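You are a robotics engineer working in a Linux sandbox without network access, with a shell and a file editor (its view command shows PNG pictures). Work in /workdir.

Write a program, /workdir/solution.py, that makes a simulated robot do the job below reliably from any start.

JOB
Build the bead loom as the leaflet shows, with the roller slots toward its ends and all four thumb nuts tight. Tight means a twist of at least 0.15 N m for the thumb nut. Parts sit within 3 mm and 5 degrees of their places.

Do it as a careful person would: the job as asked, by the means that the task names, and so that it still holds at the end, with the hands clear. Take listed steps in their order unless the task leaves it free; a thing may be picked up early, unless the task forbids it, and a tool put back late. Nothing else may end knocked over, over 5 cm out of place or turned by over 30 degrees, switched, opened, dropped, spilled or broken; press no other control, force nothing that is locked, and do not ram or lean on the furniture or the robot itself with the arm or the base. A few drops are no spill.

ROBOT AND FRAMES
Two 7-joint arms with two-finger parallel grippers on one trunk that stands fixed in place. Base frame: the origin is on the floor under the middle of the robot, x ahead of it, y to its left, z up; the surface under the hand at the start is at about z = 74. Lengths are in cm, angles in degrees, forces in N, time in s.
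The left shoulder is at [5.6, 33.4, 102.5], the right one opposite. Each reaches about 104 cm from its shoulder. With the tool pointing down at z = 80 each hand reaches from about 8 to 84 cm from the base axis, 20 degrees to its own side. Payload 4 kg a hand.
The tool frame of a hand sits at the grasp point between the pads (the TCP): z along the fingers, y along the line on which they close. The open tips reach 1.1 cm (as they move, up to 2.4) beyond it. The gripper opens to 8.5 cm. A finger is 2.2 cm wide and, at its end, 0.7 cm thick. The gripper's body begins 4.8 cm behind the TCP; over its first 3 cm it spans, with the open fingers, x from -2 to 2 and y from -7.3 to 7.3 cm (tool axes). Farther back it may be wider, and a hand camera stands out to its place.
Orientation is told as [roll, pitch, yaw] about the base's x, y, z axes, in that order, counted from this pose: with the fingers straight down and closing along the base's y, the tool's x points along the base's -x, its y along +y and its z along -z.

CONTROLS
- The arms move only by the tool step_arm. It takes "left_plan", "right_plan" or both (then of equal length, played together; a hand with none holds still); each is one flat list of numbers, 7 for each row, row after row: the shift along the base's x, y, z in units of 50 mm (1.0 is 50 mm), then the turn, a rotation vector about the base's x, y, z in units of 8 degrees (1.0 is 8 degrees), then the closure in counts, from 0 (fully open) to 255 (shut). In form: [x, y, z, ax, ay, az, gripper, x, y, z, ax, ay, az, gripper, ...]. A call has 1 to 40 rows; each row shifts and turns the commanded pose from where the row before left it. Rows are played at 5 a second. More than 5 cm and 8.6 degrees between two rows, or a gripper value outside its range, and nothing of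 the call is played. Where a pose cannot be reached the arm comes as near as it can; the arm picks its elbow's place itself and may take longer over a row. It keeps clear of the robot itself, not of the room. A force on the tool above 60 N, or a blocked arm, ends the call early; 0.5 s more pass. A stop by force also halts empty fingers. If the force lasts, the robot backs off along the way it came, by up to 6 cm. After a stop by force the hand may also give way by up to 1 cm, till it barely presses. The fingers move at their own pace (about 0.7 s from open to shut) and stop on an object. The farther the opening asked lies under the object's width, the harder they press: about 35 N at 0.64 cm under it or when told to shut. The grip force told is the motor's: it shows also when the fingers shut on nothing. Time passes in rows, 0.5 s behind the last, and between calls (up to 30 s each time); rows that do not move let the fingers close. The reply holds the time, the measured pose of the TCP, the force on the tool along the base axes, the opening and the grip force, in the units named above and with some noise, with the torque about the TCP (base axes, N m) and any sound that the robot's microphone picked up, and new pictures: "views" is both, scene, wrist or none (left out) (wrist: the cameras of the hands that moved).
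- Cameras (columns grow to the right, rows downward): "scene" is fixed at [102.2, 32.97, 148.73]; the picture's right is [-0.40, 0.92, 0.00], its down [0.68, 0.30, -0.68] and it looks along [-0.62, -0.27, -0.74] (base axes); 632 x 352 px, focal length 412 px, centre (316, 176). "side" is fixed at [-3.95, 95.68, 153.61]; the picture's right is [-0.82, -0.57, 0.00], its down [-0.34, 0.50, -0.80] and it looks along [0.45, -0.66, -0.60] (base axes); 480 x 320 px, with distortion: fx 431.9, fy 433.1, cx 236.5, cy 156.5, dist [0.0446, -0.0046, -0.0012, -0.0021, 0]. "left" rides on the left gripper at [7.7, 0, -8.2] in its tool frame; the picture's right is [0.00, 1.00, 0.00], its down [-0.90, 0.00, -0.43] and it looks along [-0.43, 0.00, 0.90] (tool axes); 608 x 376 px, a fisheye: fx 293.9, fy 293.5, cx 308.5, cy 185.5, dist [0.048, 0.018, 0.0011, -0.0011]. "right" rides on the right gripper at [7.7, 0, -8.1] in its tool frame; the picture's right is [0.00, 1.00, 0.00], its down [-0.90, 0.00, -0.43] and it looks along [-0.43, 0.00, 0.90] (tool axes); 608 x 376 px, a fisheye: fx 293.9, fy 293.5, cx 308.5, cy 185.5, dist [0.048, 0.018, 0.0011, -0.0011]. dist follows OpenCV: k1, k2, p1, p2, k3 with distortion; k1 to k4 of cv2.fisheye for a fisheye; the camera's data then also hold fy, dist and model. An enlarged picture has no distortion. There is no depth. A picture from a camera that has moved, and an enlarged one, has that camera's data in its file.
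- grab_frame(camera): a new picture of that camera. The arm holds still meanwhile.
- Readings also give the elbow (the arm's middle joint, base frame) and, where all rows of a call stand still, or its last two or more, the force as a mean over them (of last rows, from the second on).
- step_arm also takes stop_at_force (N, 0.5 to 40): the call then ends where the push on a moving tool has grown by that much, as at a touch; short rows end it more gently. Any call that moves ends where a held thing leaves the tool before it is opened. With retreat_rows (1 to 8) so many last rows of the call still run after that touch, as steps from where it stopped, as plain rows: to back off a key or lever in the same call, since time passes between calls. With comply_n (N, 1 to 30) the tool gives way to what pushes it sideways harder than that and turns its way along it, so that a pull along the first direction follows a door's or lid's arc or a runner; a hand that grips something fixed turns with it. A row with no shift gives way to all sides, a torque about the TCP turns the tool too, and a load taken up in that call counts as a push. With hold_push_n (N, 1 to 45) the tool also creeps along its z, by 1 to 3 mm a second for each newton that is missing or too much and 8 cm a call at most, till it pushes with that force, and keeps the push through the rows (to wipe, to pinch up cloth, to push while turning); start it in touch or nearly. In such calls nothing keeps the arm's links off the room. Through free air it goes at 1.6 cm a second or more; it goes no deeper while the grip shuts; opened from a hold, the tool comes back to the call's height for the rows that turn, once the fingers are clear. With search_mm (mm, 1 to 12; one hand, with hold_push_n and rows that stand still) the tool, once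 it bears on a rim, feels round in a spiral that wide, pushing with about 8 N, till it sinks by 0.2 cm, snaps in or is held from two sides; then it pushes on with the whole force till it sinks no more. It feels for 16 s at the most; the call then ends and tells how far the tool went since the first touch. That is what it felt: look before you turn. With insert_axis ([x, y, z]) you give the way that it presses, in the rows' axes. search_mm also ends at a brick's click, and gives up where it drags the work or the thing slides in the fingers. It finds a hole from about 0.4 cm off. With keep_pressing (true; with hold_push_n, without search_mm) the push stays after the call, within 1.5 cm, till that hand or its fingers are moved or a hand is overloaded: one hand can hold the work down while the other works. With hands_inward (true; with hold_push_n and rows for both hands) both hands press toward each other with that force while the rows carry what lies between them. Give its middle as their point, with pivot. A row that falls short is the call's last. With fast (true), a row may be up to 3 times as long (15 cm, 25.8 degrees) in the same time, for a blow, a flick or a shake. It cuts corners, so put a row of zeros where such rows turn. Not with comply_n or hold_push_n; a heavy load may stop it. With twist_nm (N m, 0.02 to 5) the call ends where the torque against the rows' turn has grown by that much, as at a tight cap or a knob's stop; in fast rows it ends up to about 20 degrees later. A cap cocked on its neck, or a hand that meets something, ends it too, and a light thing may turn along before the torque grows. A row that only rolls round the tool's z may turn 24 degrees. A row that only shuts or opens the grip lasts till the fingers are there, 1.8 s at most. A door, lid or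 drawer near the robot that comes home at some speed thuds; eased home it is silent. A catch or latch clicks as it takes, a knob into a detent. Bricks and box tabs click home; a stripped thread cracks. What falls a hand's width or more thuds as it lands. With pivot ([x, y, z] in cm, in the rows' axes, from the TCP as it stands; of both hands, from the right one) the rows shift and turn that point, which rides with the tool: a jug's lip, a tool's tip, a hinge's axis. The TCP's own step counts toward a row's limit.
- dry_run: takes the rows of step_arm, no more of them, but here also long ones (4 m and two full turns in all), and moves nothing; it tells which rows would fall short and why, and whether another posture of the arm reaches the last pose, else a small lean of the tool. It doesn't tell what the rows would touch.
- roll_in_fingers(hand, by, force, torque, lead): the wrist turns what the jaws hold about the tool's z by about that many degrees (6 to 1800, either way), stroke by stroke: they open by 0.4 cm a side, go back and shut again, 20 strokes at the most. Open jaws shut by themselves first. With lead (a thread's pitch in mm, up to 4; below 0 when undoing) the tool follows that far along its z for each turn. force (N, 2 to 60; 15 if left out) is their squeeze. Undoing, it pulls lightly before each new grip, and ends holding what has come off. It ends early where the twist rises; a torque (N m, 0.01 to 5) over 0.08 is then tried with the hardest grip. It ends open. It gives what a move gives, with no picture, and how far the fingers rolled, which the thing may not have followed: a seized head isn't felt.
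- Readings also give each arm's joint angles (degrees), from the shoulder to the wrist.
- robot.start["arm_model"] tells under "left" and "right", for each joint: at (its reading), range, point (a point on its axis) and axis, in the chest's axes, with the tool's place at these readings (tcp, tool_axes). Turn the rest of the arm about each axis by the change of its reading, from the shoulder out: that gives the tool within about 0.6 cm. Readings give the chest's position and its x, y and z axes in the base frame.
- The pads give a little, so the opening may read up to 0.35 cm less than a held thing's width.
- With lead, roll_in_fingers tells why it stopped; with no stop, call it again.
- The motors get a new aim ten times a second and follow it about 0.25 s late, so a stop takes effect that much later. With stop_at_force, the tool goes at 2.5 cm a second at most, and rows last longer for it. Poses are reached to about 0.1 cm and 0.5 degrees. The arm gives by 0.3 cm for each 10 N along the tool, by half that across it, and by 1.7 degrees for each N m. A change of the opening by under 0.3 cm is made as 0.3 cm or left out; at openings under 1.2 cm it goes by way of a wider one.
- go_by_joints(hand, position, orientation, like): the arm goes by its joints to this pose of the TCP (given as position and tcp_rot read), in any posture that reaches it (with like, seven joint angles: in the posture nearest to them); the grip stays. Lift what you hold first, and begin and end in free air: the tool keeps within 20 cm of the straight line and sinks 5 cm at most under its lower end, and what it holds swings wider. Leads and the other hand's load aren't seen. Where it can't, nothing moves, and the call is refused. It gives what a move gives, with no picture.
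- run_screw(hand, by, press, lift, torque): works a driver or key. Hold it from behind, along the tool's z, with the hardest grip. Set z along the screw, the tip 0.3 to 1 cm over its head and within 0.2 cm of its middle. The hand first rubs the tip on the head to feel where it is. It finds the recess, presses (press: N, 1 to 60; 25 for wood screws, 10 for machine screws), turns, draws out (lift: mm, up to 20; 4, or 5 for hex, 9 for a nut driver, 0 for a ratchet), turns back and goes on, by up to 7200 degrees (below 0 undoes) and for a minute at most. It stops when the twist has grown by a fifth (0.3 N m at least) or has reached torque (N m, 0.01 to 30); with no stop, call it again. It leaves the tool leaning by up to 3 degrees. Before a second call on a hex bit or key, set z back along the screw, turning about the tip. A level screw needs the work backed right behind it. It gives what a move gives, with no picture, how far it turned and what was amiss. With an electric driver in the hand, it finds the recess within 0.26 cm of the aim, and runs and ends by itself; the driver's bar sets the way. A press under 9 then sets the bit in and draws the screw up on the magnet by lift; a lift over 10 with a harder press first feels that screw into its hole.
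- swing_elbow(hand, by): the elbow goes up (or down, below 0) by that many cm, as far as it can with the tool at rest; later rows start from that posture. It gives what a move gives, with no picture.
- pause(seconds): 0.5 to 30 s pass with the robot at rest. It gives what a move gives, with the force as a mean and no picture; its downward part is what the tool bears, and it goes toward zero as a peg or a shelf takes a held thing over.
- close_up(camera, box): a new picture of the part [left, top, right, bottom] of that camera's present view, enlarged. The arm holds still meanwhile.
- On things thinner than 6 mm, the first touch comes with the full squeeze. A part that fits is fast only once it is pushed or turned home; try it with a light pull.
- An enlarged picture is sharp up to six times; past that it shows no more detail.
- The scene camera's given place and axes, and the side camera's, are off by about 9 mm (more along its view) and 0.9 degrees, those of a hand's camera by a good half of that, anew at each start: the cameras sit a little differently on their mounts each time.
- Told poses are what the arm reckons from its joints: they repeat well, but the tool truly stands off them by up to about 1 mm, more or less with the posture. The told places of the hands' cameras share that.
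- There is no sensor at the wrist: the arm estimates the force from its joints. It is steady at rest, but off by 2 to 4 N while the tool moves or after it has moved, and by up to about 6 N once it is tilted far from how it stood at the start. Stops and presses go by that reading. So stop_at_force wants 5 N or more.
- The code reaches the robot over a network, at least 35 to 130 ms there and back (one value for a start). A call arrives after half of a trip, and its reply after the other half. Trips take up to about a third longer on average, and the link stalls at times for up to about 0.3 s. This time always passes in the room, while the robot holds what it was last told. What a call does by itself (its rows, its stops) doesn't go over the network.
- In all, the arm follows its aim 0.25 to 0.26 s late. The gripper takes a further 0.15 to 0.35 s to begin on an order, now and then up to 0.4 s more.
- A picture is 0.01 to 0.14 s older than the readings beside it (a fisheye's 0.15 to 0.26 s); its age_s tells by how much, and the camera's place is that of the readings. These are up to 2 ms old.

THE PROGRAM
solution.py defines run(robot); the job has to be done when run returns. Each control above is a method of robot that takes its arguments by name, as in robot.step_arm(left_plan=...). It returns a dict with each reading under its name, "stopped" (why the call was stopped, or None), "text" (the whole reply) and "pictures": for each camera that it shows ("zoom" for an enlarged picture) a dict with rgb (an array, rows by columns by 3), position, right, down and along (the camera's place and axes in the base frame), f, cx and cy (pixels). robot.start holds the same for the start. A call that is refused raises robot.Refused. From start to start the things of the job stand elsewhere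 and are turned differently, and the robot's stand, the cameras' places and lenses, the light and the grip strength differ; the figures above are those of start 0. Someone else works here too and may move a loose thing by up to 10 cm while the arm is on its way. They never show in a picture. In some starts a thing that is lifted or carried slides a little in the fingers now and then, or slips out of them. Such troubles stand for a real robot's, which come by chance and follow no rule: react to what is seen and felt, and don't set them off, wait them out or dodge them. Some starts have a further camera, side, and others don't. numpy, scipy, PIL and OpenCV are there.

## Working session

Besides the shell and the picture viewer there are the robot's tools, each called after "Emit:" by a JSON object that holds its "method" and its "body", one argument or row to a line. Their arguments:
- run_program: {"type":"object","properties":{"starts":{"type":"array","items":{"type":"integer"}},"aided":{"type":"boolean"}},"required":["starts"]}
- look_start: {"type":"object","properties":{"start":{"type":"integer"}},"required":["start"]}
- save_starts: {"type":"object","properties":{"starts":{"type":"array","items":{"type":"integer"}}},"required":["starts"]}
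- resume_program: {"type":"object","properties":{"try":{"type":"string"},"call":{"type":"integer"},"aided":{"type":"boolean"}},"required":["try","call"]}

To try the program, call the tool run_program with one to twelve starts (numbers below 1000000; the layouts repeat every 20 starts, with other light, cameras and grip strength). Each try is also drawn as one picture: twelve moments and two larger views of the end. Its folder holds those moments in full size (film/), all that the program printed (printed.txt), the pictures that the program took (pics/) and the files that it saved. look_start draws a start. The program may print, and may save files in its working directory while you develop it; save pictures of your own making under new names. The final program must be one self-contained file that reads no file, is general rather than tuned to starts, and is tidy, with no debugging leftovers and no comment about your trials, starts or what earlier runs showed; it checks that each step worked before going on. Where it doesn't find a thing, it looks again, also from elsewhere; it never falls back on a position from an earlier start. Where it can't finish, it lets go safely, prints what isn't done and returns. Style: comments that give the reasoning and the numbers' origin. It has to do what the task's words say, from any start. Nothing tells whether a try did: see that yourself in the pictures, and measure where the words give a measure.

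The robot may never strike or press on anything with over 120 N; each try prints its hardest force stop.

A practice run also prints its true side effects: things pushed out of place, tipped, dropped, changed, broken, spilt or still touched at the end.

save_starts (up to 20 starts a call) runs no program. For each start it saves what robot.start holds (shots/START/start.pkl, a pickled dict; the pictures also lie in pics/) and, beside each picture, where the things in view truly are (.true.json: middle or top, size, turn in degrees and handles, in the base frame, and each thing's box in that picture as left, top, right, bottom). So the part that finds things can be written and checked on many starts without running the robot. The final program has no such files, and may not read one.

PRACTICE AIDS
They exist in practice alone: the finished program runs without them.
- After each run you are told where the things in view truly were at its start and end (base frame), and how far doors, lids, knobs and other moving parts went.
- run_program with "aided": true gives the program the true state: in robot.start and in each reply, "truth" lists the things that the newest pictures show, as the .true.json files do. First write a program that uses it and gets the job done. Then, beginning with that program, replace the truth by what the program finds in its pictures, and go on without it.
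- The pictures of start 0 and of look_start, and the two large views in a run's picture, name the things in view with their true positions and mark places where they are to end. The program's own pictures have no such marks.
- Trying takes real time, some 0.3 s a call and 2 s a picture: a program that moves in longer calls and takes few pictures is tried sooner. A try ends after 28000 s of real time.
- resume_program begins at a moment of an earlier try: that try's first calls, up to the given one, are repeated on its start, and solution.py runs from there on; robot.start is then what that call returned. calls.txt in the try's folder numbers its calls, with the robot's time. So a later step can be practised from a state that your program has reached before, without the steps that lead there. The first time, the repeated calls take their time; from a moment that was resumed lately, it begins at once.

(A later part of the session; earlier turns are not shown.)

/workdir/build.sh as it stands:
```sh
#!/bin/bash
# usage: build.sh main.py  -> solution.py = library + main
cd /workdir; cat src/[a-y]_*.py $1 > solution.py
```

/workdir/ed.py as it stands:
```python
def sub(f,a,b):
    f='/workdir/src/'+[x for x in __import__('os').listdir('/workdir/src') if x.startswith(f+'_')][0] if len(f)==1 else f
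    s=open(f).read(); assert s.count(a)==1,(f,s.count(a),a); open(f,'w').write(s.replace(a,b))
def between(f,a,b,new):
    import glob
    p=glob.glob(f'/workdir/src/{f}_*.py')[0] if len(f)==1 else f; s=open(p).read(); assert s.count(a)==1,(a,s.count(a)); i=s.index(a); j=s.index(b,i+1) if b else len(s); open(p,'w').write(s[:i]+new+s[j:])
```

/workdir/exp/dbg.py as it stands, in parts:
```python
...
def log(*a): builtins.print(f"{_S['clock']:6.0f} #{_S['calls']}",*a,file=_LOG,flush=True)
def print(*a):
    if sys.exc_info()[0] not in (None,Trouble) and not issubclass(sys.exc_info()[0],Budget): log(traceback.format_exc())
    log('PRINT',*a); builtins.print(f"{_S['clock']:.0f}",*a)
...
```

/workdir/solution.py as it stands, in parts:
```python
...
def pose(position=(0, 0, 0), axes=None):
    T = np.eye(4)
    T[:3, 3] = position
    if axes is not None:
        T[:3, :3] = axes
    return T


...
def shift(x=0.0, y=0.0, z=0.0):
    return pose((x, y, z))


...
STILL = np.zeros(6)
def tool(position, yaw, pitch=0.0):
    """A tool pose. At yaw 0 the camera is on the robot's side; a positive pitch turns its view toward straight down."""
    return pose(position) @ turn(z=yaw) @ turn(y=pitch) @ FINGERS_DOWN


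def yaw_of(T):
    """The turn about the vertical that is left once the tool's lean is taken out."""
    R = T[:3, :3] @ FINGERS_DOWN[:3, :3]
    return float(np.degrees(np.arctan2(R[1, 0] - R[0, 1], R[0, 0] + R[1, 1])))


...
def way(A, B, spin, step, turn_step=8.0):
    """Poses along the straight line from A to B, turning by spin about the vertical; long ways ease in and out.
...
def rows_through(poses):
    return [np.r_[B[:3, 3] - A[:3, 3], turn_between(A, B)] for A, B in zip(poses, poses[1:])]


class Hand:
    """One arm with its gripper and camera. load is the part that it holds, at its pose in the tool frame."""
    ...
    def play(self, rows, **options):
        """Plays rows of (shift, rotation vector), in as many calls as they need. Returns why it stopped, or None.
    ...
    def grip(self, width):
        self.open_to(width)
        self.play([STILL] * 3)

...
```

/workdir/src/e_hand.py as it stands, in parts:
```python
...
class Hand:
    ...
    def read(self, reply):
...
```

```bash
cd /workdir && ls runs | awk -F_ '{print $1}' | uniq -c | tr '\n' ' '; cat > tmp/slips.py <<'E'
import glob,re,numpy as np
for d in sorted(glob.glob('/workdir/runs/0[2-9]*')):
    try: L=open(d+'/log.txt').read().split('\n')
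    except: continue
    try: J={int(l.split()[0]):l for l in open(d+'/joints.txt')}
    except: J={}
    for i,l in enumerate(L):
        if 'slipped out' in l and 'PRINT' in l:
            kind=re.search(r'Trouble: a (.*) slipped',l)[1]
            prev=[x for x in L[max(i-3,0):i] if 'left the tool' in x]
            if not prev: print(d[-12:],kind,'(no stop)'); continue
            p=prev[-1]; n=int(re.search(r'#(\d+)',p)[1]); pos=np.array(eval(re.search(r'\] (\[[^\]]*\]) \[',p)[1]))
            row=re.search(r'row (\d+)',p)[1]; w=p.split()[-1]
            rot=re.findall(r'\[[^\]]*\]',J[n])[1] if n in J else ''
            thud=sum(x.count('thud') for x in L[max(i-3,0):i])
            new=''
            for x in L[i:i+14]:
                m=re.search(r'new '+kind+r' \[([^\]]*)\].* up \[([^\]]*)\]',x)
                if m: q=np.array(m[1].split(),float); new=f'moved {np.round(q[:2]-pos[:2],1)} z {q[2]:.1f} up {m[2].split()[-1]}'; break
            print(d.split('/')[-1],kind,'row',row,pos,rot,'w',w,'thud',thud,new)
E
python3 tmp/slips.py
```

```text
      1 002       1 003       1 004       1 005       3 006       1 007       1 008       1 009       1 010       1 011       1 012      10 013       1 014       2 015       2 016       2 017       4 018       6 019       1 020      10 021       8 022       1 023       6 024       8 025       1 026       8 027       1 028       1 029      12 030       1 032       1 033       8 034 021_start0 roller row 5 [ 54.57 -28.95  79.18] [2, 0, 110] w 0.0 thud 0 moved [-0.2 -0.1] z 75.3 up 1.
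021_start3 roller row 11 [48.08 13.55 88.03] [0, 0, 165] w 0.0 thud 0 moved [ -6.8 -14.1] z 77.2 up 1.
022_start14 cheek row 5 [52.29 24.21 91.68] [0, 0, -62] w 0.0 thud 0 moved [-11.2   3.3] z 74.6 up 0.01
/022_start14 cheek (no stop)
022_start14 cheek row 9 [36.8   0.36 80.88] [0, -10, 120] w 5.32 thud 0 moved [ 0.4 -0.3] z 74.7 up -0.
022_start14 thumb nut row 6 [57.25  4.73 88.75] [0, 0, -66] w 0.0 thud 1 moved [ 9.8 12.8] z 75.4 up 0.01
024_start13 cheek row 14 [ 59.39 -14.57  91.71] [0, -5, 94] w 0.0 thud 0 moved [0.1 0.6] z 80.2 up 0.99
024_start13 comb row 5 [67.51 -9.41 79.05] [0, 0, 108] w 0.0 thud 0 moved [-0.  -0.1] z 74.7 up -1.
024_start13 thumb nut row 4 [67.1   4.15 85.69] [0, 0, 103] w 0.0 thud 0 moved [-0.1  0. ] z 75.6 up 0.95
025_start44 cheek row 13 [ 64.77 -10.23  91.78] [0, 15, -90] w 0.0 thud 1 moved [-2.   5.3] z 80.3 up 1.
027_start44 cheek row 12 [59.4  -5.58 91.63] [0, -5, -89] w 0.0 thud 1 moved [1.7 4.9] z 80.4 up 1.
027_start48 thumb nut row 6 [27.09 23.39 89.3 ] [0, 0, -71] w 0.0 thud 2 moved [14.6 -7. ] z 86.2 up 0.41
030_start60 roller row 5 [ 54.37 -29.11  79.09] [0, 0, 110] w 0.0 thud 0 moved [-1.  -0.5] z 75.2 up 1.
030_start62 roller row 5 [ 49.97 -31.11  79.17] [-3, 0, 143] w 0.0 thud 0 moved [1.6 2. ] z 75.2 up 1.
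030_start65 roller row 5 [44.14  1.05 79.1 ] [-3, 0, 1] w 0.0 thud 0 moved [-0.3  0.4] z 75.1 up 0.88
030_start71 thumb nut row 5 [ 44.27 -10.88  79.25] [0, 0, -145] w 0.0 thud 0 moved [-2.1 -1.9] z 75.4 up 0.01
030_start74 thumb nut row 8 [46.12 12.89 88.96] [0, 0, 8] w 0.0 thud 1 moved [-5.8  8.6] z 74.5 up -1.
030_start74 thumb nut row 5 [63.86  3.86 88.16] [0, 0, -136] w 0.0 thud 0 moved [ 6.5 -6.7] z 80.2 up 0.1
030_start74 thumb nut row 8 [35.39  9.59 83.21] [0, 45, 150] w 0.0 thud 0 moved [ 1.5 -0.8] z 75.7 up 0.96
030_start74 thumb nut row 11 [42.04  7.92 88.56] [0, 0, 140] w 0.0 thud 1 
034_start61 thumb nut row 5 [48.15 -7.11 79.31] [0, 0, -128] w 0.0 thud 0 moved [ 2.2 -0.6] z 75.4 up 0.01
034_start61 thumb nut row 6 [74.56 22.52 88.17] [0, 0, -66] w 0.0 thud 0 moved [1.9 0.8] z 75.5 up 0.56
034_start66 comb row 4 [ 37.25 -34.09  85.56] [0, -15, 134] w 0.0 thud 0 moved [-0.5  0.4] z 74.5 up -1.
034_start66 thumb nut row 1 [26.84  5.95 88.13] [0, 0, -166] w 0.0 thud 0 moved [ 12.9 -31.9] z 75.3 up -0.01
034_start66 thumb nut row 4 [35.85  4.06 85.6 ] [0, -10, -30] w 0.0 thud 1 moved [-1.5  0.8] z 75.3 up -0.01
034_start68 roller row 5 [ 61.32 -26.7   79.25] [-1, 0, -166] w 0.0 thud 0 moved [-0.1  0.1] z 75.0 up 1.
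034_start68 thumb nut row 5 [32.41 11.28 88.13] [0, 0, 104] w 0.0 thud 2 moved [11.6  6.5] z 82.2 up -0.07
034_start68 thumb nut row 5 [27.12 23.3  79.22] [0, 0, 140] w 0.0 thud 0 moved [0.  0.1] z 75.5 up 0.99
```

```bash
cd /workdir && sed -n 266,278p runs/034_start68/calls.txt | cut -c1-420; grep -n "NUT" src/d_parts.py | head -20; sed -n '/^def nut/,/^$/p' src/d_parts.py | head -30; sed -n 270,282p src/h_job.py
```

```text
266 553.0 s close_up
267 554.8 s step_arm
268 558.4 s step_arm
269 558.5 s close_up
270 559.6 s step_arm
271 561.6 s step_arm
272 563.1 s step_arm
273 564.7 s step_arm
274 566.4 s step_arm
275 572.9 s step_arm
276 575.9 s step_arm
277 576.0 s close_up
278 580.1 s step_arm
14:NUT_TOP, NUT_FLATS = 2.0, 2.6
57:    head = lathe([(1.35, 0.9), (1.35, NUT_TOP - 0.11), (1.2, NUT_TOP)], 12).moved(turn(z=15))
149:NUT = Kind('thumb nut', nut_shape(), 'brass', [(0, 0, 1.4), *oblong((-0.5, 0.5), (-0.5, 0.5), 1.4)],
150:           [(np.eye(4), 0, (0, 30)), (shift(z=NUT_FLATS / 2) @ turn(y=90), 1, (0, 360)),
151:            (shift(z=0.7) @ turn(y=60), 1, (0, 360)), (shift(z=NUT_TOP) @ turn(180), 2, (0, 30))],
153:           holds=[((0, 0, 1.45), Y, NUT_FLATS, 1.1, 0), ((0, 0, 1), UP, NUT_TOP, 0.9, 2)],
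181:        self.landing = shift(z=FIRST_THREAD if kind is NUT else 0) @ T    # where the part comes to rest when let down
192:        if self.kind is NUT:
206:               NUT: [shift(MORTISE_X + STUD_X, y, top + COMB_TOP) for y in (-MORTISE_Y, MORTISE_Y)]}
def nut_shape():
    """Origin under its hub, x and y across flats of its twelve-sided head."""
    head = lathe([(1.35, 0.9), (1.35, NUT_TOP - 0.11), (1.2, NUT_TOP)], 12).moved(turn(z=15))
    return head + lathe([(0.8, 0), (0.8, 0.9)], 20) + rim(circle(0, 0, 0, 0.33), -UP)

        self.see_part(hand, part, 0.4)
        hand.go(part.pose @ grip.pose, 0.5, stop_at_force=GUARD)
        hand.grip(0)
        if abs(hand.width - grip.width) > 0.35:
            hand.let_go(grip.opening)
            raise Trouble(f'the fingers did not close on a {part.kind.name} as they should', part.middle)
        self.failures.pop()
        self.bench.others.remove(part)
        self.bench.in_hand = part.kind
        aside = apply(inverse(grip.pose), grip.point)[1]    # the pads have drawn the part to their middle
        hand.load, hand.load_width = Thing(part.kind, shift(y=-aside) @ inverse(grip.pose)), hand.width
        hand.go(shift(z=2.5) @ hand.aim, 1.0)
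```

```bash
cd /workdir && cat src/d_parts.py
```

```text
# ---------------------------------------------------------------------------
# The kit and what stands round it, measured in enlarged pictures
# ---------------------------------------------------------------------------

MORTISE_X, MORTISE_Y = 10.8, 4.0          # the mortises' middles, from the base's middle
BASE_TOP = 2.0
CHEEK_TOP, TENON, STUD = 6.0, 1.2, 1.8    # over the shoulder, under it, and over the cheek's top
SLOT_X, STUD_X = 1.6, -1.6                # along the cheek, from its middle
SLOT_DEPTH = 2.4
ROLLER_RADIUS, NECK_RADIUS = 1.2, 0.4
COMB_TOP, SPRING_TOP = 1.1, 1.8
NUT_TOP, NUT_FLATS = 2.0, 2.6
FIRST_THREAD = 0.6                        # over its seat a nut meets its thread, which has a pitch of 0.1 cm


def base_shape():
    """Origin under its middle, x along it."""
    shape = box((-15, 15), (-6.2, 6.2), (0, BASE_TOP))
    for x, y in product((-MORTISE_X, MORTISE_X), (-MORTISE_Y, MORTISE_Y)):
        shape += rim(oblong((x - 2.05, x + 2.05), (y - 0.65, y + 0.65), BASE_TOP))
    return shape


def cheek_shape():
    """Origin in the middle of its shoulder, x toward the slot. The tenon gets no edges: mostly it is sunk."""
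    top, floor, near, far = CHEEK_TOP, CHEEK_TOP - SLOT_DEPTH, SLOT_X - 0.475, SLOT_X + 0.475
    prong = [(3.2, 0), (3.2, top - 0.8), (2.8, top), (far + 0.2, top), (far, top - 0.3)]
    back = [(near, top - 0.3), (near - 0.2, top), (-3.2, top), (-3.2, 0)]
    shape = plate([*prong, (far, floor), (near, floor), *back], 1.2).only_edges()
    for piece in ([*prong, (far, 0)], [(near, 0), *back], [(-3.2, 0), (3.2, 0), (3.2, floor), (-3.2, floor)]):
        shape += plate(piece, 1.2).only_solids()
    stud = lathe([(0.29, top), (0.29, top + STUD - 0.1), (0.2, top + STUD)], 16).moved(shift(STUD_X))
    return shape + stud + box((-2, 2), (-0.6, 0.6), (-TENON, 0)).only_solids()


def roller_shape():
    """Origin in its middle, x along it."""
    def drum(start, end):
        r = ROLLER_RADIUS
        return lathe([(r - 0.1, start), (r, start + 0.1), (r, end - 0.1), (r - 0.1, end)], 24)
    end = lathe([(NECK_RADIUS, 3.25), (NECK_RADIUS, 4.75)], 16) + drum(4.75, 6.0)
    return (drum(-3.25, 3.25) + end + end.moved(turn(180))).moved(turn(y=90))


def comb_shape():
    """Origin under its middle, x along it. The spring has no steady outline and only hides things."""
    shape = box((-5.3, 5.3), (-1, 1), (0, COMB_TOP))
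    for x in (-MORTISE_Y, MORTISE_Y):
        shape += rim(circle(x, 0, COMB_TOP, 0.39)) + rim(circle(x, 0, 0, 0.39), -UP)
    return shape + box((-2.4, 2.4), (-0.35, 0.35), (COMB_TOP, SPRING_TOP)).only_solids()


def nut_shape():
    """Origin under its hub, x and y across flats of its twelve-sided head."""
    head = lathe([(1.35, 0.9), (1.35, NUT_TOP - 0.11), (1.2, NUT_TOP)], 12).moved(turn(z=15))
    return head + lathe([(0.8, 0), (0.8, 0.9)], 20) + rim(circle(0, 0, 0, 0.33), -UP)


LEAFLET_FACE = turn(y=-60)    # its x runs up the sheet, which leans back by 30 degrees


def leaflet_shape():
    """Origin in the middle of its foot, x to its back. The clearest edges are those of its view from above."""
    sheet = box((0, 30.3), (-21, 21), (-0.3, 0)) + rim(oblong((3.9, 9.6), (-19.3, -5.7), 0))
    stand = plate([(0.5, 0), (19.5, 0), (15.3, 26)], 40).only_solids()
    return sheet.moved(LEAFLET_FACE) + stand


class Kind:
    """One sort of thing.

    marks: points of it that show its colour, the first near its middle.
    rests: the ways it lies on a level face at z = 0, each as (pose, flips, yaws). flips counts the quarter turns
           to the way it is built in; yaws is the range of turns about the vertical that look different.
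    twins: the turns that leave it as it is.
    doubles: the turns after which it merely looks much the same, so that a fit has to try each.
    holds: where the pads can take it, each as (point, closing axis, width, how far the tips pass the point, cost).
           The cost is for a hold that is far from the middle or small; most of those are for a fallen part.
    entry: how far it has to be over its seat to hang free of everything.
    extra: what hands have to keep clear of besides its shape.
    """

    def __init__(self, name, shape, colour, marks, rests, twins=(np.eye(4),), doubles=(np.eye(4),), holds=(),
                 entry=0.0, extra=Shape()):
        self.name, self.shape, self.colour, self.marks = name, shape, colour, np.array(marks, float)
        self.rests, self.twins, self.doubles, self.holds = rests, twins, doubles, holds
        self.entry, self.bulk = entry, shape + extra
        self.radius = np.linalg.norm((shape.corners - self.marks[0])[:, :2], axis=1).max()

    @cached_property
    def probes(self):
        """Where it can bear on something: its corners, and for a part also points along its edges, 0.8 cm apart."""
        along = [np.linspace(a, b, int(norm(b - a) / 0.8) + 2) for a, b in self.shape.edges[:, :2] if self.holds]
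        points = np.vstack([self.shape.corners, *along])
        return points[np.unique(np.round(points / 0.8), axis=0, return_index=True)[1]]

    def flips(self, T):
        """The quarter turns that a part at this pose is from the way it is built in."""
        ups = [(twin[:3, :3] @ rest[2, :3], flips) for rest, flips, _ in self.rests for twin in self.twins]
        return max(ups, key=lambda up: up[0] @ T[2, :3])[1]

    def locate(self, view, guess, *search):
        """The best fit round the guess and round its doubles."""
        return max((locate([view], self.shape, guess @ T, *search) for T in self.doubles), key=lambda fit: fit.share)


AS_IT_IS = [(np.eye(4), 0, (0, 180))]

BASE = Kind('base', base_shape(), 'light wood', [(0, 0, 2), *oblong((-6, 6), (-5, 5), 2), (14, 0, 2), (-14, 0, 2)],
            AS_IT_IS)
RACK = Kind('cheek rack', box((-11, 11), (-3.6, 3.6), (0, 1.7)), 'dark wood',
            [(0, 0, 1), *oblong((-10.3, 10.3), (-3.4, 3.4), 1), *oblong((-5.6, 5.6), (-3.4, 3.4), 1)], AS_IT_IS)
REST = Kind('roller rest', box((-6, 6), (-6.5, 6.5), (0, 0.6)), 'dark wood',
            [(0, 0, 0.6), *oblong((-5, 5), (-5.5, 5.5), 0.6)], AS_IT_IS,
            extra=box((-4.7, 4.7), (-4.7, 4.7), (0, 1.0)))    # its rails, whichever way they run
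LEAFLET = Kind('leaflet', leaflet_shape(), 'light wood',
               apply(LEAFLET_FACE, [(6.7, -12.5, 0), *oblong((5, 8.5), (-15, -10), 0), (6.7, 3, 0), (19, 15, 0)]),
               [(np.eye(4), 0, (-45, 45))],    # it is there to be read, so it faces the robot
               extra=plate([(-0.8, 0), (20, 0), (15, 27.4)], 43.4))    # 0.7 cm more, since its outline is faint

CHEEK = Kind('cheek', cheek_shape(), 'light wood', [(0, 0, 3), *oblong((-2.5, 2.6), (0, 0), 5)[:2], (0, 0, 5.5)],
             [(shift(z=TENON), 0, (0, 360)),
              (shift(z=0.6) @ turn(90), 1, (0, 360)), (shift(z=0.6) @ turn(-90), 1, (0, 360)),
              (shift(z=3.2) @ turn(y=90), 1, (0, 360)), (shift(z=3.2) @ turn(y=-90), 1, (0, 360))],
             doubles=(np.eye(4), turn(z=180)),    # the wrong way round, two thirds of its edges still fit
             holds=[((0, 0, 4.2), Y, 1.2, 1.55, 0), ((0, 0, 3.6), X, 6.4, 0.8, 1.5), ((0, 0, 1.4), X, 6.4, 0.8, 2),
                    ((0, 0, 2.4), UP, CHEEK_TOP + TENON, 0.45, 3), ((-3.3, 0, 3), UP, CHEEK_TOP, 0.45, 4),
                    ((3.3, 0, 3), UP, CHEEK_TOP, 0.45, 5), ((0, 0, -1.3), X, 4.0, 0.45, 4),    # the tenon
                    ((STUD_X, 0, 7.35), X, 0.58, 0.45, 4)],                                    # the stud
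             entry=TENON)
ROLLER = Kind('roller', roller_shape(), 'dark wood', [(0, 0, 0), (2.5, 0, 0), (-2.5, 0, 0), (5.4, 0, 0), (-5.4, 0, 0)],
              [(shift(z=ROLLER_RADIUS), 0, (0, 180)), (shift(z=6) @ turn(y=90), 1, (0, 1))],
              twins=(np.eye(4), turn(z=180)),
              holds=[((x, 0, 0), Y, 2 * ROLLER_RADIUS, 0.95, 0.4 * x) for x in (0, 1, 2, 5.2)]
              + [((0, 0, 0.9), X, 6.5, 0.25, 4)],    # from within its necks, which needs no room beside it
              entry=SLOT_DEPTH - NECK_RADIUS + ROLLER_RADIUS)
COMB = Kind('comb', comb_shape(), 'teal',
            [(0, 0, 0.5), *oblong((-3, 3), (-0.6, 0.6), 0.5), (4.9, 0, 0.5), (-4.9, 0, 0.5)],
            [(np.eye(4), 0, (0, 180)), (shift(z=5.3) @ turn(y=90), 1, (0, 360)),
             (shift(z=1) @ turn(90), 2, (0, 360)), (shift(z=1.45) @ turn(135), 2, (0, 360)),
             (shift(z=SPRING_TOP) @ turn(180), 2, (0, 180))],
            twins=(np.eye(4), turn(z=180)),
            holds=[((x, 0, 0.55), Y, 2.0, 0.35, 0.4 * x) for x in (0, 1.5, 3.8, 5.2)]
            + [((x, 0, 0.55), UP, COMB_TOP, 0.6, 0.4 * x) for x in (4.1, 5.2)]
            + [((x, 0, 0.55), unit(Y - UP), 2.2, 0.85, 3 + 0.4 * x) for x in (0, 2, 4.1)],    # tilted on its spring
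            entry=STUD)
NUT = Kind('thumb nut', nut_shape(), 'brass', [(0, 0, 1.4), *oblong((-0.5, 0.5), (-0.5, 0.5), 1.4)],
           [(np.eye(4), 0, (0, 30)), (shift(z=NUT_FLATS / 2) @ turn(y=90), 1, (0, 360)),
            (shift(z=0.7) @ turn(y=60), 1, (0, 360)), (shift(z=NUT_TOP) @ turn(180), 2, (0, 30))],
           twins=[turn(z=a) for a in range(0, 360, 30)],
           holds=[((0, 0, 1.45), Y, NUT_FLATS, 1.1, 0), ((0, 0, 1), UP, NUT_TOP, 0.9, 2)],
           entry=STUD - COMB_TOP - FIRST_THREAD)


class Thing:
    """A thing at a pose. A part that is in doubt has to be inspected from nearby before it is taken."""

    def __init__(self, kind, T, in_doubt=False):
        self.kind, self.pose, self.in_doubt = kind, T, in_doubt

    @property
    def shape(self):
        return self.kind.shape.moved(self.pose)

    @property
    def middle(self):
        return apply(self.pose, self.kind.marks[0])


def solids_of(things):
    return [solid for thing in things for solid in thing.shape.solids]


class Seat:
    """A place in the loom, told in the base's frame. It is done once its part was seen to sit right (a nut: tight)."""

    def __init__(self, kind, T):
        self.kind, self.pose, self.filled, self.done = kind, T, False, False
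        self.landing = shift(z=FIRST_THREAD if kind is NUT else 0) @ T    # where the part comes to rest when let down

    def misfit(self, T):
        """How far a part at T, told in the base's frame, is from sitting here: (cm, degrees).

        Nothing sinks below its seat: 0.3 cm that way are the error in depth of a look from above. A nut may be
        anywhere on its thread, and so small a thing shows its tilt only to 2 degrees. A roller may be rolled any
        way, and lie either way round like a comb.
        """
        off = inverse(self.pose) @ T
        beside = norm(off[:3, 3] - UP * np.clip(off[2, 3], -0.3, self.landing[2, 3] - self.pose[2, 3]))
        if self.kind is NUT:
            return beside, angle(off[:3, 2], UP) - 2
        if self.kind is ROLLER:
            return beside, min(angle(off[:3, 0], X), angle(off[:3, 0], -X))
        return beside, min(gap(off, twin)[1] for twin in self.kind.twins)


def seats():
    """All twelve, in the leaflet's order. One end is the other turned round, with the slots toward the outside."""
    shoulder = BASE_TOP + 0.05    # the parts are seen to ride this much over what bears them
    top = shoulder + CHEEK_TOP
    one_end = {CHEEK: [shift(MORTISE_X, y, shoulder) for y in (-MORTISE_Y, MORTISE_Y)],
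               ROLLER: [shift(MORTISE_X + SLOT_X, 0, top - SLOT_DEPTH + NECK_RADIUS) @ turn(z=90)],
               COMB: [shift(MORTISE_X + STUD_X, 0, top) @ turn(z=90)],
               NUT: [shift(MORTISE_X + STUD_X, y, top + COMB_TOP) for y in (-MORTISE_Y, MORTISE_Y)]}
    return [Seat(kind, turn(z=end) @ T) for kind, poses in one_end.items() for end in (0, 180) for T in poses]
```

```bash
cd /workdir && cat > exp/t_drop.py <<'E'

UNDER=None
def main(robot):
    h=Hand(robot,'right') if 'arm_model' in robot.start and 'right' in robot.start.get('pictures',{}) else None
    if h is None:
        h=Hand.__new__(Hand); h.robot,h.side,h.sign=robot,'right',-1; h.load=None; h.read(robot.start); h.aim=h.pose; h.shoulder=np.array([6,-33,102.]); 
    h.closure=0
    h.grip(0 if UNDER is None else 2.6-UNDER); builtins.print('grip',h.width,h.squeeze)
    for dz,step in((2.5,1.0),(8.9,3.0)):
        s=h.play(rows_through([h.aim,*way(h.aim,shift(z=dz)@h.aim,0,step)])+[STILL]); builtins.print(s,h.width,h.squeeze,h.pose[:3,3])
        if s: break
    for i in range(5):
        r=robot.grab_frame(camera='scene')
        builtins.print(r['clock'],[t['centre'] for t in r['truth'] if 'nut' in t['name']])
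        robot.pause(seconds=0.5)
E
./build.sh "exp/dbg.py exp/t_drop.py" && python3 -m py_compile solution.py
```

```text
(no output)
```

Emit:
{"method": "resume_program", "body": {
  "try": "034_start68",
  "call": 270,
  "aided": true
}}

```text
start 68: the program ran to its end; ended at 565 s after 4 calls; force stops 0; side effects: none; picture: runs/035_start68/film.png
truly, at the start (base frame, cm): loom base middle [45.3, 6.9, 75.0], turned 86.0 degrees; loom cheek middle [38.6, 35.6, 79.0], turned -76.0 degrees; loom cheek middle [44.1, 37.0, 79.0], turned -76.0 degrees; loom cheek middle [49.5, 38.3, 79.0], turned -76.0 degrees; loom cheek middle [54.9, 39.7, 79.0], turned -76.0 degrees; warp roller middle [52.9, -13.3, 75.8], turned -89.0 degrees; warp comb middle [36.5, -11.3, 74.9], turned -91.0 degrees; warp roller middle [61.4, -26.7, 75.2], turned 105.0 degrees; warp comb middle [37.2, -22.4, 74.9], turned -11.0 degrees; thumb nut middle [27.1, 23.4, 75.0], turned -85.0 degrees; thumb nut middle [32.5, 11.3, 75.0], turned -1.0 degrees; thumb nut middle [32.1, 4.1, 75.0], turned 67.0 degrees; thumb nut middle [27.4, -16.0, 75.0], turned -4.0 degrees; cheek rack middle [46.8, 37.6, 74.8], turned -76.0 degrees; roller rest middle [53.0, -16.3, 74.5], turned -89.0 degrees; leaflet middle [71.6, 0.0, 87.3], turned -89.0 degrees
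truly, at the end (base frame, cm): loom base middle [45.3, 6.9, 75.0], turned 86.0 degrees; loom cheek middle [40.7, -3.6, 79.3], turned -94.0 degrees; loom cheek middle [48.6, -4.2, 79.3], turned -94.0 degrees; loom cheek middle [50.1, 17.4, 79.3], turned 86.0 degrees; loom cheek middle [42.1, 17.9, 79.3], turned 86.0 degrees; warp roller middle [46.2, 19.3, 80.0], turned 86.0 degrees; warp comb middle [46.0, 16.0, 82.9], turned -94.0 degrees; warp roller middle [44.6, -5.5, 80.0], turned -94.0 degrees; warp comb middle [44.8, -2.4, 82.9], turned -94.0 degrees; thumb nut middle [27.1, 23.4, 75.0], turned -85.0 degrees; thumb nut middle [32.9, 11.1, 75.8], turned 178.0 degrees; thumb nut middle [32.1, 4.1, 75.0], turned 67.0 degrees; thumb nut middle [27.4, -16.0, 75.0], turned -4.0 degrees; cheek rack middle [46.8, 37.6, 74.8], turned -76.0 degrees; roller rest middle [53.0, -16.4, 74.5], turned -89.0 degrees; leaflet middle [71.6, 0.0, 87.3], turned -89.0 degrees
grip 2.59 42.1
None 2.59 41.6 [32.44 11.3  79.19]
stopped in row 5 (right hand): the held thing left the tool; the commanded pose is now the measured one 0.0 32.5 [32.45 11.31 88.1 ]
Traceback (most recent call last):
  File "solution.py", line 2184, in run
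    try: (main if 'main' in globals() else _run)(Proxy(robot))
         ~~~~~~~~~~~~~~~~~~~~~~~~~~~~~~~~~~~~~~~^^^^^^^^^^^^^^
  File "solution.py", line 2201, in main
    builtins.print(r['clock'],[t['centre'] for t in r['truth'] if 'nut' in t['name']])
                   ~^^^^^^^^^
KeyError: 'clock'
```

```bash
cd /workdir && sed -i "s/builtins.print(r\['clock'\],/builtins.print(/; s/^UNDER=None/UNDER=0.25/; s/if 'nut' in t\['name'\]\]/if 'nut' in t['name'] and min(norm(np.subtract(t['centre'],q)) for q in([27.1,23.4,75],[32.1,4.1,75],[27.4,-16,75]))>.5]/" exp/t_drop.py && ./build.sh "exp/dbg.py exp/t_drop.py" && python3 -m py_compile solution.py && tail -8 solution.py
```

```text
    h.grip(0 if UNDER is None else 2.6-UNDER); builtins.print('grip',h.width,h.squeeze)
    for dz,step in((2.5,1.0),(8.9,3.0)):
        s=h.play(rows_through([h.aim,*way(h.aim,shift(z=dz)@h.aim,0,step)])+[STILL]); builtins.print(s,h.width,h.squeeze,h.pose[:3,3])
        if s: break
    for i in range(5):
        r=robot.grab_frame(camera='scene')
        builtins.print([t['centre'] for t in r['truth'] if 'nut' in t['name'] and min(norm(np.subtract(t['centre'],q)) for q in([27.1,23.4,75],[32.1,4.1,75],[27.4,-16,75]))>.5])
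        robot.pause(seconds=0.5)
```

Emit:
{"method": "resume_program", "body": {
  "try": "034_start68",
  "call": 270,
  "aided": true
}}

```text
start 68: the program ran to its end; ended at 571 s after 13 calls; force stops 0; side effects: loom nut1 is still touched; picture: runs/036_start68/film.png
truly, at the start (base frame, cm): loom base middle [45.3, 6.9, 75.0], turned 86.0 degrees; loom cheek middle [38.6, 35.6, 79.0], turned -76.0 degrees; loom cheek middle [44.1, 37.0, 79.0], turned -76.0 degrees; loom cheek middle [49.5, 38.3, 79.0], turned -76.0 degrees; loom cheek middle [54.9, 39.7, 79.0], turned -76.0 degrees; warp roller middle [52.9, -13.3, 75.8], turned -89.0 degrees; warp comb middle [36.5, -11.3, 74.9], turned -91.0 degrees; warp roller middle [61.4, -26.7, 75.2], turned 105.0 degrees; warp comb middle [37.2, -22.4, 74.9], turned -11.0 degrees; thumb nut middle [27.1, 23.4, 75.0], turned -85.0 degrees; thumb nut middle [32.5, 11.3, 75.0], turned -1.0 degrees; thumb nut middle [32.1, 4.1, 75.0], turned 67.0 degrees; thumb nut middle [27.4, -16.0, 75.0], turned -4.0 degrees; cheek rack middle [46.8, 37.6, 74.8], turned -76.0 degrees; roller rest middle [53.0, -16.3, 74.5], turned -89.0 degrees; leaflet middle [71.6, 0.0, 87.3], turned -89.0 degrees
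truly, at the end (base frame, cm): loom base middle [45.3, 6.9, 75.0], turned 86.0 degrees; loom cheek middle [40.7, -3.6, 79.3], turned -94.0 degrees; loom cheek middle [48.6, -4.2, 79.3], turned -94.0 degrees; loom cheek middle [50.1, 17.4, 79.3], turned 86.0 degrees; loom cheek middle [42.1, 17.9, 79.3], turned 86.0 degrees; warp roller middle [46.2, 19.3, 80.0], turned 86.0 degrees; warp comb middle [46.0, 16.0, 82.9], turned -94.0 degrees; warp roller middle [44.6, -5.5, 80.0], turned -94.0 degrees; warp comb middle [44.8, -2.4, 82.9], turned -94.0 degrees; thumb nut middle [27.1, 23.4, 75.0], turned -85.0 degrees; thumb nut middle [32.5, 11.3, 86.4], turned -1.0 degrees; thumb nut middle [32.1, 4.1, 75.0], turned 67.0 degrees; thumb nut middle [27.4, -16.0, 75.0], turned -4.0 degrees; cheek rack middle [46.8, 37.6, 74.8], turned -76.0 degrees; roller rest middle [53.0, -16.4, 74.5], turned -89.0 degrees; leaflet middle [71.6, 0.0, 87.3], turned -89.0 degrees
grip 2.59 20.4
None 2.59 19.9 [32.44 11.26 79.19]
None 2.59 20.0 [32.43 11.3  88.07]
[[32.5, 11.3, 86.4]]
[[32.5, 11.3, 86.4]]
[[32.5, 11.3, 86.4]]
[[32.5, 11.3, 86.4]]
[[32.5, 11.3, 86.4]]
```

```bash
cd /workdir && PYTHONPATH=. python3 - <<'E'
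from ed import *
sub('exp/t_drop.py',"    for i in range(5):","""    if not s:
        B=tool((42.07,16.29,88.13),yaw_of(h.aim)+250); s=h.play(rows_through([h.aim,*way(h.aim,B,250,3.0)])+[STILL]); builtins.print(s,h.width,h.squeeze,h.pose[:3,3])
    for i in range(5):""")
E
sed -n 273,276p runs/034_start68/joints.txt; grep -n "^27[0-3] " runs/034_start68/joints.txt; ./build.sh "exp/dbg.py exp/t_drop.py" && python3 -m py_compile solution.py
```

```text
399 right [42, 16, 87] [0, 0, -13] [33, 60, -54, 62, 46, 78, 88] [37, -14, 124]
400 right [42, 16, 87] [0, 0, 122] [78, 59, 58, 65, -48, 79, -84] [15, 2, 124]
401 right [42, 16, 87] [0, 0, 122] [78, 59, 58, 65, -48, 79, -84] [15, 2, 124]
402 right [42, 16, 88] [0, 0, 122] [77, 58, 58, 63, -47, 81, -85] [15, 2, 125]
180:270 right [32, 11, 77] [0, 0, 104] [74, 49, 24, 92, -25, 45, -115] [15, -3, 130]
181:271 right [32, 11, 77] [0, 0, 104] [74, 49, 24, 92, -25, 45, -115] [15, -3, 130]
182:272 right [32, 11, 79] [0, 0, 104] [74, 46, 25, 91, -24, 48, -116] [15, -4, 131]
183:273 right [32, 11, 88] [0, 0, 104] [76, 39, 28, 87, -20, 60, -119] [13, -7, 135]
```

Emit:
{"method": "resume_program", "body": {
  "try": "034_start68",
  "call": 270,
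  "aided": true
}}

```text
start 68: the program ran to its end; ended at 578 s after 14 calls; force stops 0; side effects: loom nut1 is still touched; picture: runs/037_start68/film.png
truly, at the start (base frame, cm): loom base middle [45.3, 6.9, 75.0], turned 86.0 degrees; loom cheek middle [38.6, 35.6, 79.0], turned -76.0 degrees; loom cheek middle [44.1, 37.0, 79.0], turned -76.0 degrees; loom cheek middle [49.5, 38.3, 79.0], turned -76.0 degrees; loom cheek middle [54.9, 39.7, 79.0], turned -76.0 degrees; warp roller middle [52.9, -13.3, 75.8], turned -89.0 degrees; warp comb middle [36.5, -11.3, 74.9], turned -91.0 degrees; warp roller middle [61.4, -26.7, 75.2], turned 105.0 degrees; warp comb middle [37.2, -22.4, 74.9], turned -11.0 degrees; thumb nut middle [27.1, 23.4, 75.0], turned -85.0 degrees; thumb nut middle [32.5, 11.3, 75.0], turned -1.0 degrees; thumb nut middle [32.1, 4.1, 75.0], turned 67.0 degrees; thumb nut middle [27.4, -16.0, 75.0], turned -4.0 degrees; cheek rack middle [46.8, 37.6, 74.8], turned -76.0 degrees; roller rest middle [53.0, -16.3, 74.5], turned -89.0 degrees; leaflet middle [71.6, 0.0, 87.3], turned -89.0 degrees
truly, at the end (base frame, cm): loom base middle [45.3, 6.9, 75.0], turned 86.0 degrees; loom cheek middle [40.7, -3.6, 79.3], turned -94.0 degrees; loom cheek middle [48.6, -4.2, 79.3], turned -94.0 degrees; loom cheek middle [50.1, 17.4, 79.3], turned 86.0 degrees; loom cheek middle [42.1, 17.9, 79.3], turned 86.0 degrees; warp roller middle [46.2, 19.3, 80.0], turned 86.0 degrees; warp comb middle [46.0, 16.0, 82.9], turned -94.0 degrees; warp roller middle [44.6, -5.5, 80.0], turned -94.0 degrees; warp comb middle [44.8, -2.4, 82.9], turned -94.0 degrees; thumb nut middle [27.1, 23.4, 75.0], turned -85.0 degrees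; thumb nut middle [42.0, 16.5, 86.4], turned -112.0 degrees; thumb nut middle [32.1, 4.1, 75.0], turned 67.0 degrees; thumb nut middle [27.4, -16.0, 75.0], turned -4.0 degrees; cheek rack middle [46.8, 37.6, 74.8], turned -76.0 degrees; leaflet middle [71.6, 0.0, 87.3], turned -89.0 degrees; roller rest middle [53.0, -16.4, 74.5], turned -89.0 degrees
grip 2.59 20.4
None 2.59 19.9 [32.44 11.26 79.19]
None 2.59 20.0 [32.43 11.3  88.07]
None 2.59 20.1 [42.04 16.39 88.08]
[[42.0, 16.5, 86.4]]
[[42.0, 16.5, 86.4]]
[[42.0, 16.5, 86.4]]
[[42.0, 16.5, 86.4]]
[[42.0, 16.5, 86.4]]
```

```bash
cd /workdir && rm exp/t_drop.py && ./build.sh "" && python3 -m py_compile solution.py; for s in 69 66 61; do echo == $s; grep -n "nut is not where" -B4 -A14 runs/034_start$s/log.txt | cut -c1-170; done; echo == 75;  grep -n "faces the other" -B4 -A8 runs/034_start75/log.txt | cut -c1-170; sed -n 1,40p runs/034_start75/log.txt | cut -c1-170
```

```text
== 69
250-   660 #343 take right thumb nut [29.07 21.61 75.49]>[41.04  2.65 83.74] cost 0.4 lean 1/0 wind 319/79 open 3.8 
251-   671 #346    <genexpr> [ 0.03  0.03  0.01 -0.18 -0.76  9.87] sh 0.94 n 357 d120 
252-   671 #346       part [29.08 21.64 75.5 ] tilt 0.2
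253-   676 #349    <genexpr> [ 0.33  0.3  -0.14  0.4  -2.92 24.08] sh 0.09 n 381 d121 
254:   676 #349 PRINT Trouble: a thumb nut is not where it was seen.
255-   676 #349 look_round [29.08 21.64 75.5 ]
256-   695 #357 take_stock 42s base [43.92 12.3  73.99  0.    0.   97.58] table [ 23. -50.] [83. 67.] 73.99 missing []
257-   695 #357     gone thumb nut [29.08 21.64 75.5 ] yaw 8 up [-0. -0.  1.] ?
258-   695 #357     new thumb nut [32.62 29.7  75.42] yaw 13 up [-0.02  0.04  1.  ] ?
259-   695 #357       TRUE thumb nut [30.7, 35.3, 75.0] -41.0 [2.7, 2.7, 2.0]
260-   695 #357       TRUE thumb nut [32.7, 29.6, 75.0] 114.0 [2.7, 2.7, 2.0]
261-   695 #357       TRUE thumb nut [49.1, 3.6, 84.1] -47.0 [2.7, 2.7, 2.0]
262-   695 #357       TRUE thumb nut [30.1, 2.5, 75.0] 143.0 [2.7, 2.7, 2.0]
263-   733 #363 inspect thumb nut [32.62 29.7  75.42] yaw 13 up [-0.02  0.04  1.  ] ?
264-   733 #363     is 2s thumb nut [32.62 29.62 75.46] yaw 9 up [0. 0. 1.] sh 0.90 d124
265-   743 #366 take right thumb nut [30.15  2.43 75.38]>[38.74 20.89 83.74] cost 0.9 lean 2/0 wind 171/62 open 3.8 
266-   750 #369    <genexpr> [-0.04 -0.03  0.09 -2.18  0.3  -4.19] sh 0.99 n 362 d125 
267-   750 #369       part [30.12  2.44 75.47] tilt 0.2
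268-   754 #372    <genexpr> [ 0.03  0.01  0.03 -0.07 -0.08  0.05] sh 0.98 n 383 d126 
== 66
183-   482 #264    <genexpr> [ 0.01 -0.05 -0.19  0.45 -0.7   0.14] sh 0.93 n 277 d098 
184-   482 #264   seated [ 0.01 -0.05 -0.19  0.45 -0.7   0.14]
185-   482 #266 take right thumb nut [ 49.96 -36.03  75.36]>[52.67 -8.46 83.75] cost 0.2 lean 1/0 wind 124/66 open 3.8 
186-   493 #269    <genexpr> [ 0.81  1.17 -0.07 -0.13  1.11  0.51] sh 0.02 n 370 d099 
187:   493 #269 PRINT Trouble: a thumb nut is not where it was seen.
188-   493 #269 look_round [ 49.96 -36.03  75.36]
189-   504 #276 take_stock 28s base [48.29  0.57 74.    0.    0.   92.33] table [ 24. -62.] [84. 58.] 74.0 missing []
190-   504 #276     gone thumb nut [ 49.96 -36.03  75.36] yaw 2 up [0.01 0.   1.  ] ?
191-   504 #276     new thumb nut [ 54.72 -32.9   75.44] yaw 116 up [ 0.13 -0.03  0.99] ?
192-   504 #276       TRUE thumb nut [29.8, -0.3, 75.0] -161.0 [2.7, 2.7, 2.0]
193-   504 #276       TRUE thumb nut [33.4, 11.2, 75.0] -164.0 [2.7, 2.7, 2.0]
194-   504 #276       TRUE thumb nut [54.7, -32.9, 75.0] 66.0 [2.7, 2.7, 2.0]
195-   504 #276       TRUE thumb nut [26.8, 5.9, 75.0] 148.0 [2.7, 2.7, 2.0]
196-   539 #282 inspect thumb nut [ 54.72 -32.9   75.44] yaw 116 up [ 0.13 -0.03  0.99] ?
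197-   539 #282     is 3s thumb nut [ 54.72 -32.95  75.48] yaw 21 up [-0.  0.  1.] sh 0.95 d102
198-   539 #284 take right thumb nut [26.77  5.83 75.52]>[44.67 -8.78 83.75] cost 0.1 lean 1/0 wind 204/70 open 3.8 
199-   550 #287    <genexpr> [ 0.08  0.11 -0.05  0.32 -1.14 -4.38] sh 0.99 n 357 d103 
200-   550 #287       part [26.78  5.94 75.47] tilt 0.1
201-   554 #290    <genexpr> [ -0.     0.     0.01   0.02  -0.1  -28.83] sh 0.97 n 388 d104 
== 61
401-  1158 #568 take left thumb nut [50.33 -7.71 75.64]>[47.3   3.79 75.4 ] cost 0.7 lean 10/0 wind 229/284 open 3.8 
402-  1165 #571    <genexpr> [ 0.21 -0.15  0.01  0.04 -0.13 -2.71] sh 0.98 n 370 d174 
403-  1165 #571       part [50.31 -7.82 75.41] tilt 90.0
404-  1170 #574    <genexpr> [ -0.14  -0.24   0.6  -18.18   1.22   1.06] sh 0.46 n 176 d175 
405:  1170 #574 PRINT Trouble: a thumb nut is not where it was seen.
406-  1170 #574 look_round [50.31 -7.82 75.41]
407-  1188 #582 take_stock 6s base [62.14  1.35 74.1   0.    0.   79.92] table [ 39. -60.] [99. 58.] 74.1 missing []
408-  1188 #582     gone thumb nut [50.31 -7.82 75.41] yaw 78 up [-0.99  0.13 -0.  ] ?
409-  1188 #582     new thumb nut [46.87 -1.65 75.49] yaw -41 up [-1.    0.01  0.01] ?
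410-  1188 #582       TRUE thumb nut [46.9, -1.3, 75.4] -1.0 [2.7, 2.7, 2.0]
411-  1188 #582       TRUE thumb nut [76.8, 23.4, 75.2] 121.0 [2.7, 2.7, 2.0]
412-  1188 #582       TRUE thumb nut [56.6, -7.1, 84.1] 24.0 [2.7, 2.7, 2.0]
413-  1188 #582       TRUE thumb nut [64.4, -8.5, 84.1] -158.0 [2.7, 2.7, 2.0]
414-  1209 #588 inspect thumb nut [46.87 -1.65 75.49] yaw -41 up [-1.    0.01  0.01] ?
415-  1209 #588     is 17s thumb nut [46.86 -1.65 75.5 ] yaw 151 up [-1. -0. -0.] sh 0.80 d178
416-  1232 #591 take left thumb nut [76.48 23.31 75.49]>[48.   8.  74.1] cost 7.6 lean 26/30 wind 249/142 open 3.8 
417-  1240 #594    <genexpr> [-0.01 -0.01  0.02 -0.03 -0.02 -0.38] sh 0.92 n 382 d179 
418-  1240 #594       part [76.47 23.32 75.51] tilt 55.6
419-  1245 #597    <genexpr> [ 0.02  0.    0.02 -0.18  0.11 -0.03] sh 0.99 n 398 d180 
== 75
89-   243 #120   seated [-0.06 -0.    0.07 -0.06 -0.07  0.04]
90-   243 #122 take left cheek [62.09 37.13 78.89]>[49.81 -3.74 76.04] cost 0.1 lean 2/0 wind 116/306 open 2.4 
91-   247 #125    <genexpr> [-0.73 -0.02  0.3  -0.51  5.56  0.19] sh 0.66 n 310 d051 
92-   247 #125    <genexpr> [ 0.62  0.01 -0.12  0.43 -2.39  0.25] sh 0.92 n 316 d052 
93:   247 #125 PRINT Trouble: a cheek faces the other way than it seemed to.
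94-   259 #131 inspect cheek [62.22 36.65 78.75] yaw -73 up [-0.    0.01  1.  ] ?
95-   259 #131     is 7s cheek [62.18 36.63 78.77] yaw -73 up [-0.  0.  1.] sh 0.94 d055
96-   259 #133 take left cheek [62.18 36.63 78.77]>[49.81 -3.74 76.04] cost 0.0 lean 0/0 wind 294/306 open 2.4 
97-   269 #136    <genexpr> [-0.01 -0.01 -0.04 -0.11 -0.15  0.09] sh 0.92 n 265 d056 
98-   269 #136    <genexpr> [ 0.44  0.21 -0.11  2.04 -1.23  0.14] sh 0.49 n 314 d057 
99-   269 #136       part [62.17 36.65 78.73] tilt 0.1
100-   274 #139    <genexpr> [ 0.03  0.01 -0.01  0.03  0.06 -0.01] sh 0.90 n 271 d058 
101-   274 #139    <genexpr> [-0.03 -0.01  0.01 -0.05  0.29  0.01] sh 0.61 n 264 d059 
     0 #0 find_table
     9 #10 calibrate left
    23 #13    calibrate [ 0.56 -0.04 -0.11  0.19  0.23 -0.16] sh 0.96 n 340 d000 
    26 #15    calibrate [-0.24 -0.62  0.23 -0.04  0.42 -0.11] sh 1.00 n 353 d001 
    30 #17    calibrate [ 0.12 -1.75  0.07 -0.41 -0.   -0.2 ] sh 0.98 n 313 d002 
    34 #19    calibrate [ 1.44 -1.35 -0.35 -0.28 -0.21 -0.15] sh 0.98 n 315 d003 
    34 #19    calibrate [ 0.   -0.02  0.07 -0.05 -0.07 -0.14] sh 0.88 n 1036 d007 
    34 #19   camera [  6.94  -0.16  -8.12 -20.28 -20.17  88.1 ] base [56.42  5.65 73.97  0.    0.   75.49]
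    34 #19 calibrate right
    46 #22    calibrate [-0.19  0.01 -0.26 -0.89  0.14  0.33] sh 0.98 n 377 d008 
    49 #24    calibrate [ 0.07  0.33 -0.16  0.25  0.48  0.51] sh 1.00 n 316 d009 
    53 #26    calibrate [ 0.32  0.16 -0.22  0.41 -0.15  0.42] sh 1.00 n 294 d010 
    57 #28    calibrate [ 0.2  -0.08 -0.26 -0.01 -0.78 -0.04] sh 1.00 n 404 d011 
    57 #28    calibrate [-0.01 -0.01  0.01 -0.01 -0.03 -0.02] sh 0.83 n 980 d015 
    57 #28   camera [  7.49  -0.03  -8.45 -20.36 -19.44  88.67] base [56.38  5.72 73.99  0.    0.   75.61]
    57 #28 survey
    93 #45 take_stock 196s base [56.39  5.69 73.99  0.    0.   75.51] table [ 28. -56.] [88. 63.] 73.99 missing []
    93 #45     new leaflet [71.48 -8.44 79.85] yaw -0 up [0.01 0.   1.  ]
    93 #45     new cheek rack [54.14 34.21 75.05] yaw 17 up [ 0. -0.  1.]
    93 #45     new roller rest [ 59.15 -21.38  74.41] yaw 95 up [0. 0. 1.]
    93 #45     new cheek [46.11 31.81 78.7 ] yaw -73 up [-0.    0.01  1.  ]
    93 #45     new cheek [51.48 33.39 78.7 ] yaw -73 up [0.01 0.   1.  ]
    93 #45     new cheek [56.8  35.07 78.7 ] yaw -74 up [-0.01 -0.    1.  ]
    93 #45     new cheek [62.09 37.13 78.89] yaw 107 up [0.04 0.   1.  ]
    93 #45     new comb [ 41.74 -14.25  74.56] yaw -176 up [0.01 0.03 1.  ]
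    93 #45     new comb [36.1  -4.23 74.55] yaw 78 up [0.   0.03 1.  ]
    93 #45     new roller [ 45.38 -35.68  75.13] yaw 47 up [-0.01  0.    1.  ]
    93 #45     new roller [ 47.57 -25.32  75.45] yaw 22 up [ 0.05 -0.    1.  ]
    93 #45     new thumb nut [35.39 11.35 75.39] yaw 15 up [0.01 0.03 1.  ]
    93 #45     new thumb nut [42.79 10.23 75.43] yaw 14 up [-0.02  0.    1.  ]
    93 #45     new thumb nut [ 41.53 -18.58  75.33] yaw 14 up [0.01 0.02 1.  ]
    93 #45     new thumb nut [41.92 -4.69 75.61] yaw -1 up [0.02 0.01 1.  ]
    93 #47 take left cheek [51.48 33.39 78.7 ]>[57.56 -5.76 76.04] cost 0.0 lean 0/0 wind 296/303 open 2.4 
   128 #50    <genexpr> [-0.02 -0.03  0.07 -0.08  0.45 -0.23] sh 0.94 n 270 d016 
   128 #50    <genexpr> [ 0.44  0.25  0.09  2.2  -0.57 -0.18] sh 0.50 n 305 d017 
   128 #50       part [51.45 33.38 78.77] tilt 0.0
   133 #53    <genexpr> [-0.02 -0.02 -0.04 -0.04  0.02 -0.02] sh 0.91 n 272 d018 
   133 #53    <genexpr> [ 0.02  0.01 -0.02  0.    0.17  0.01] sh 0.60 n 266 d019 
   133 #53       part [51.44 33.4  78.73] tilt 0.1
   138 #56 insert left cheek [51.44 33.4  78.73]>[57.56 -5.76 76.04] cost 0.0 lean 0/0 wind 297/303 open 2.4 cheek@[-10.8  -4. ]
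```

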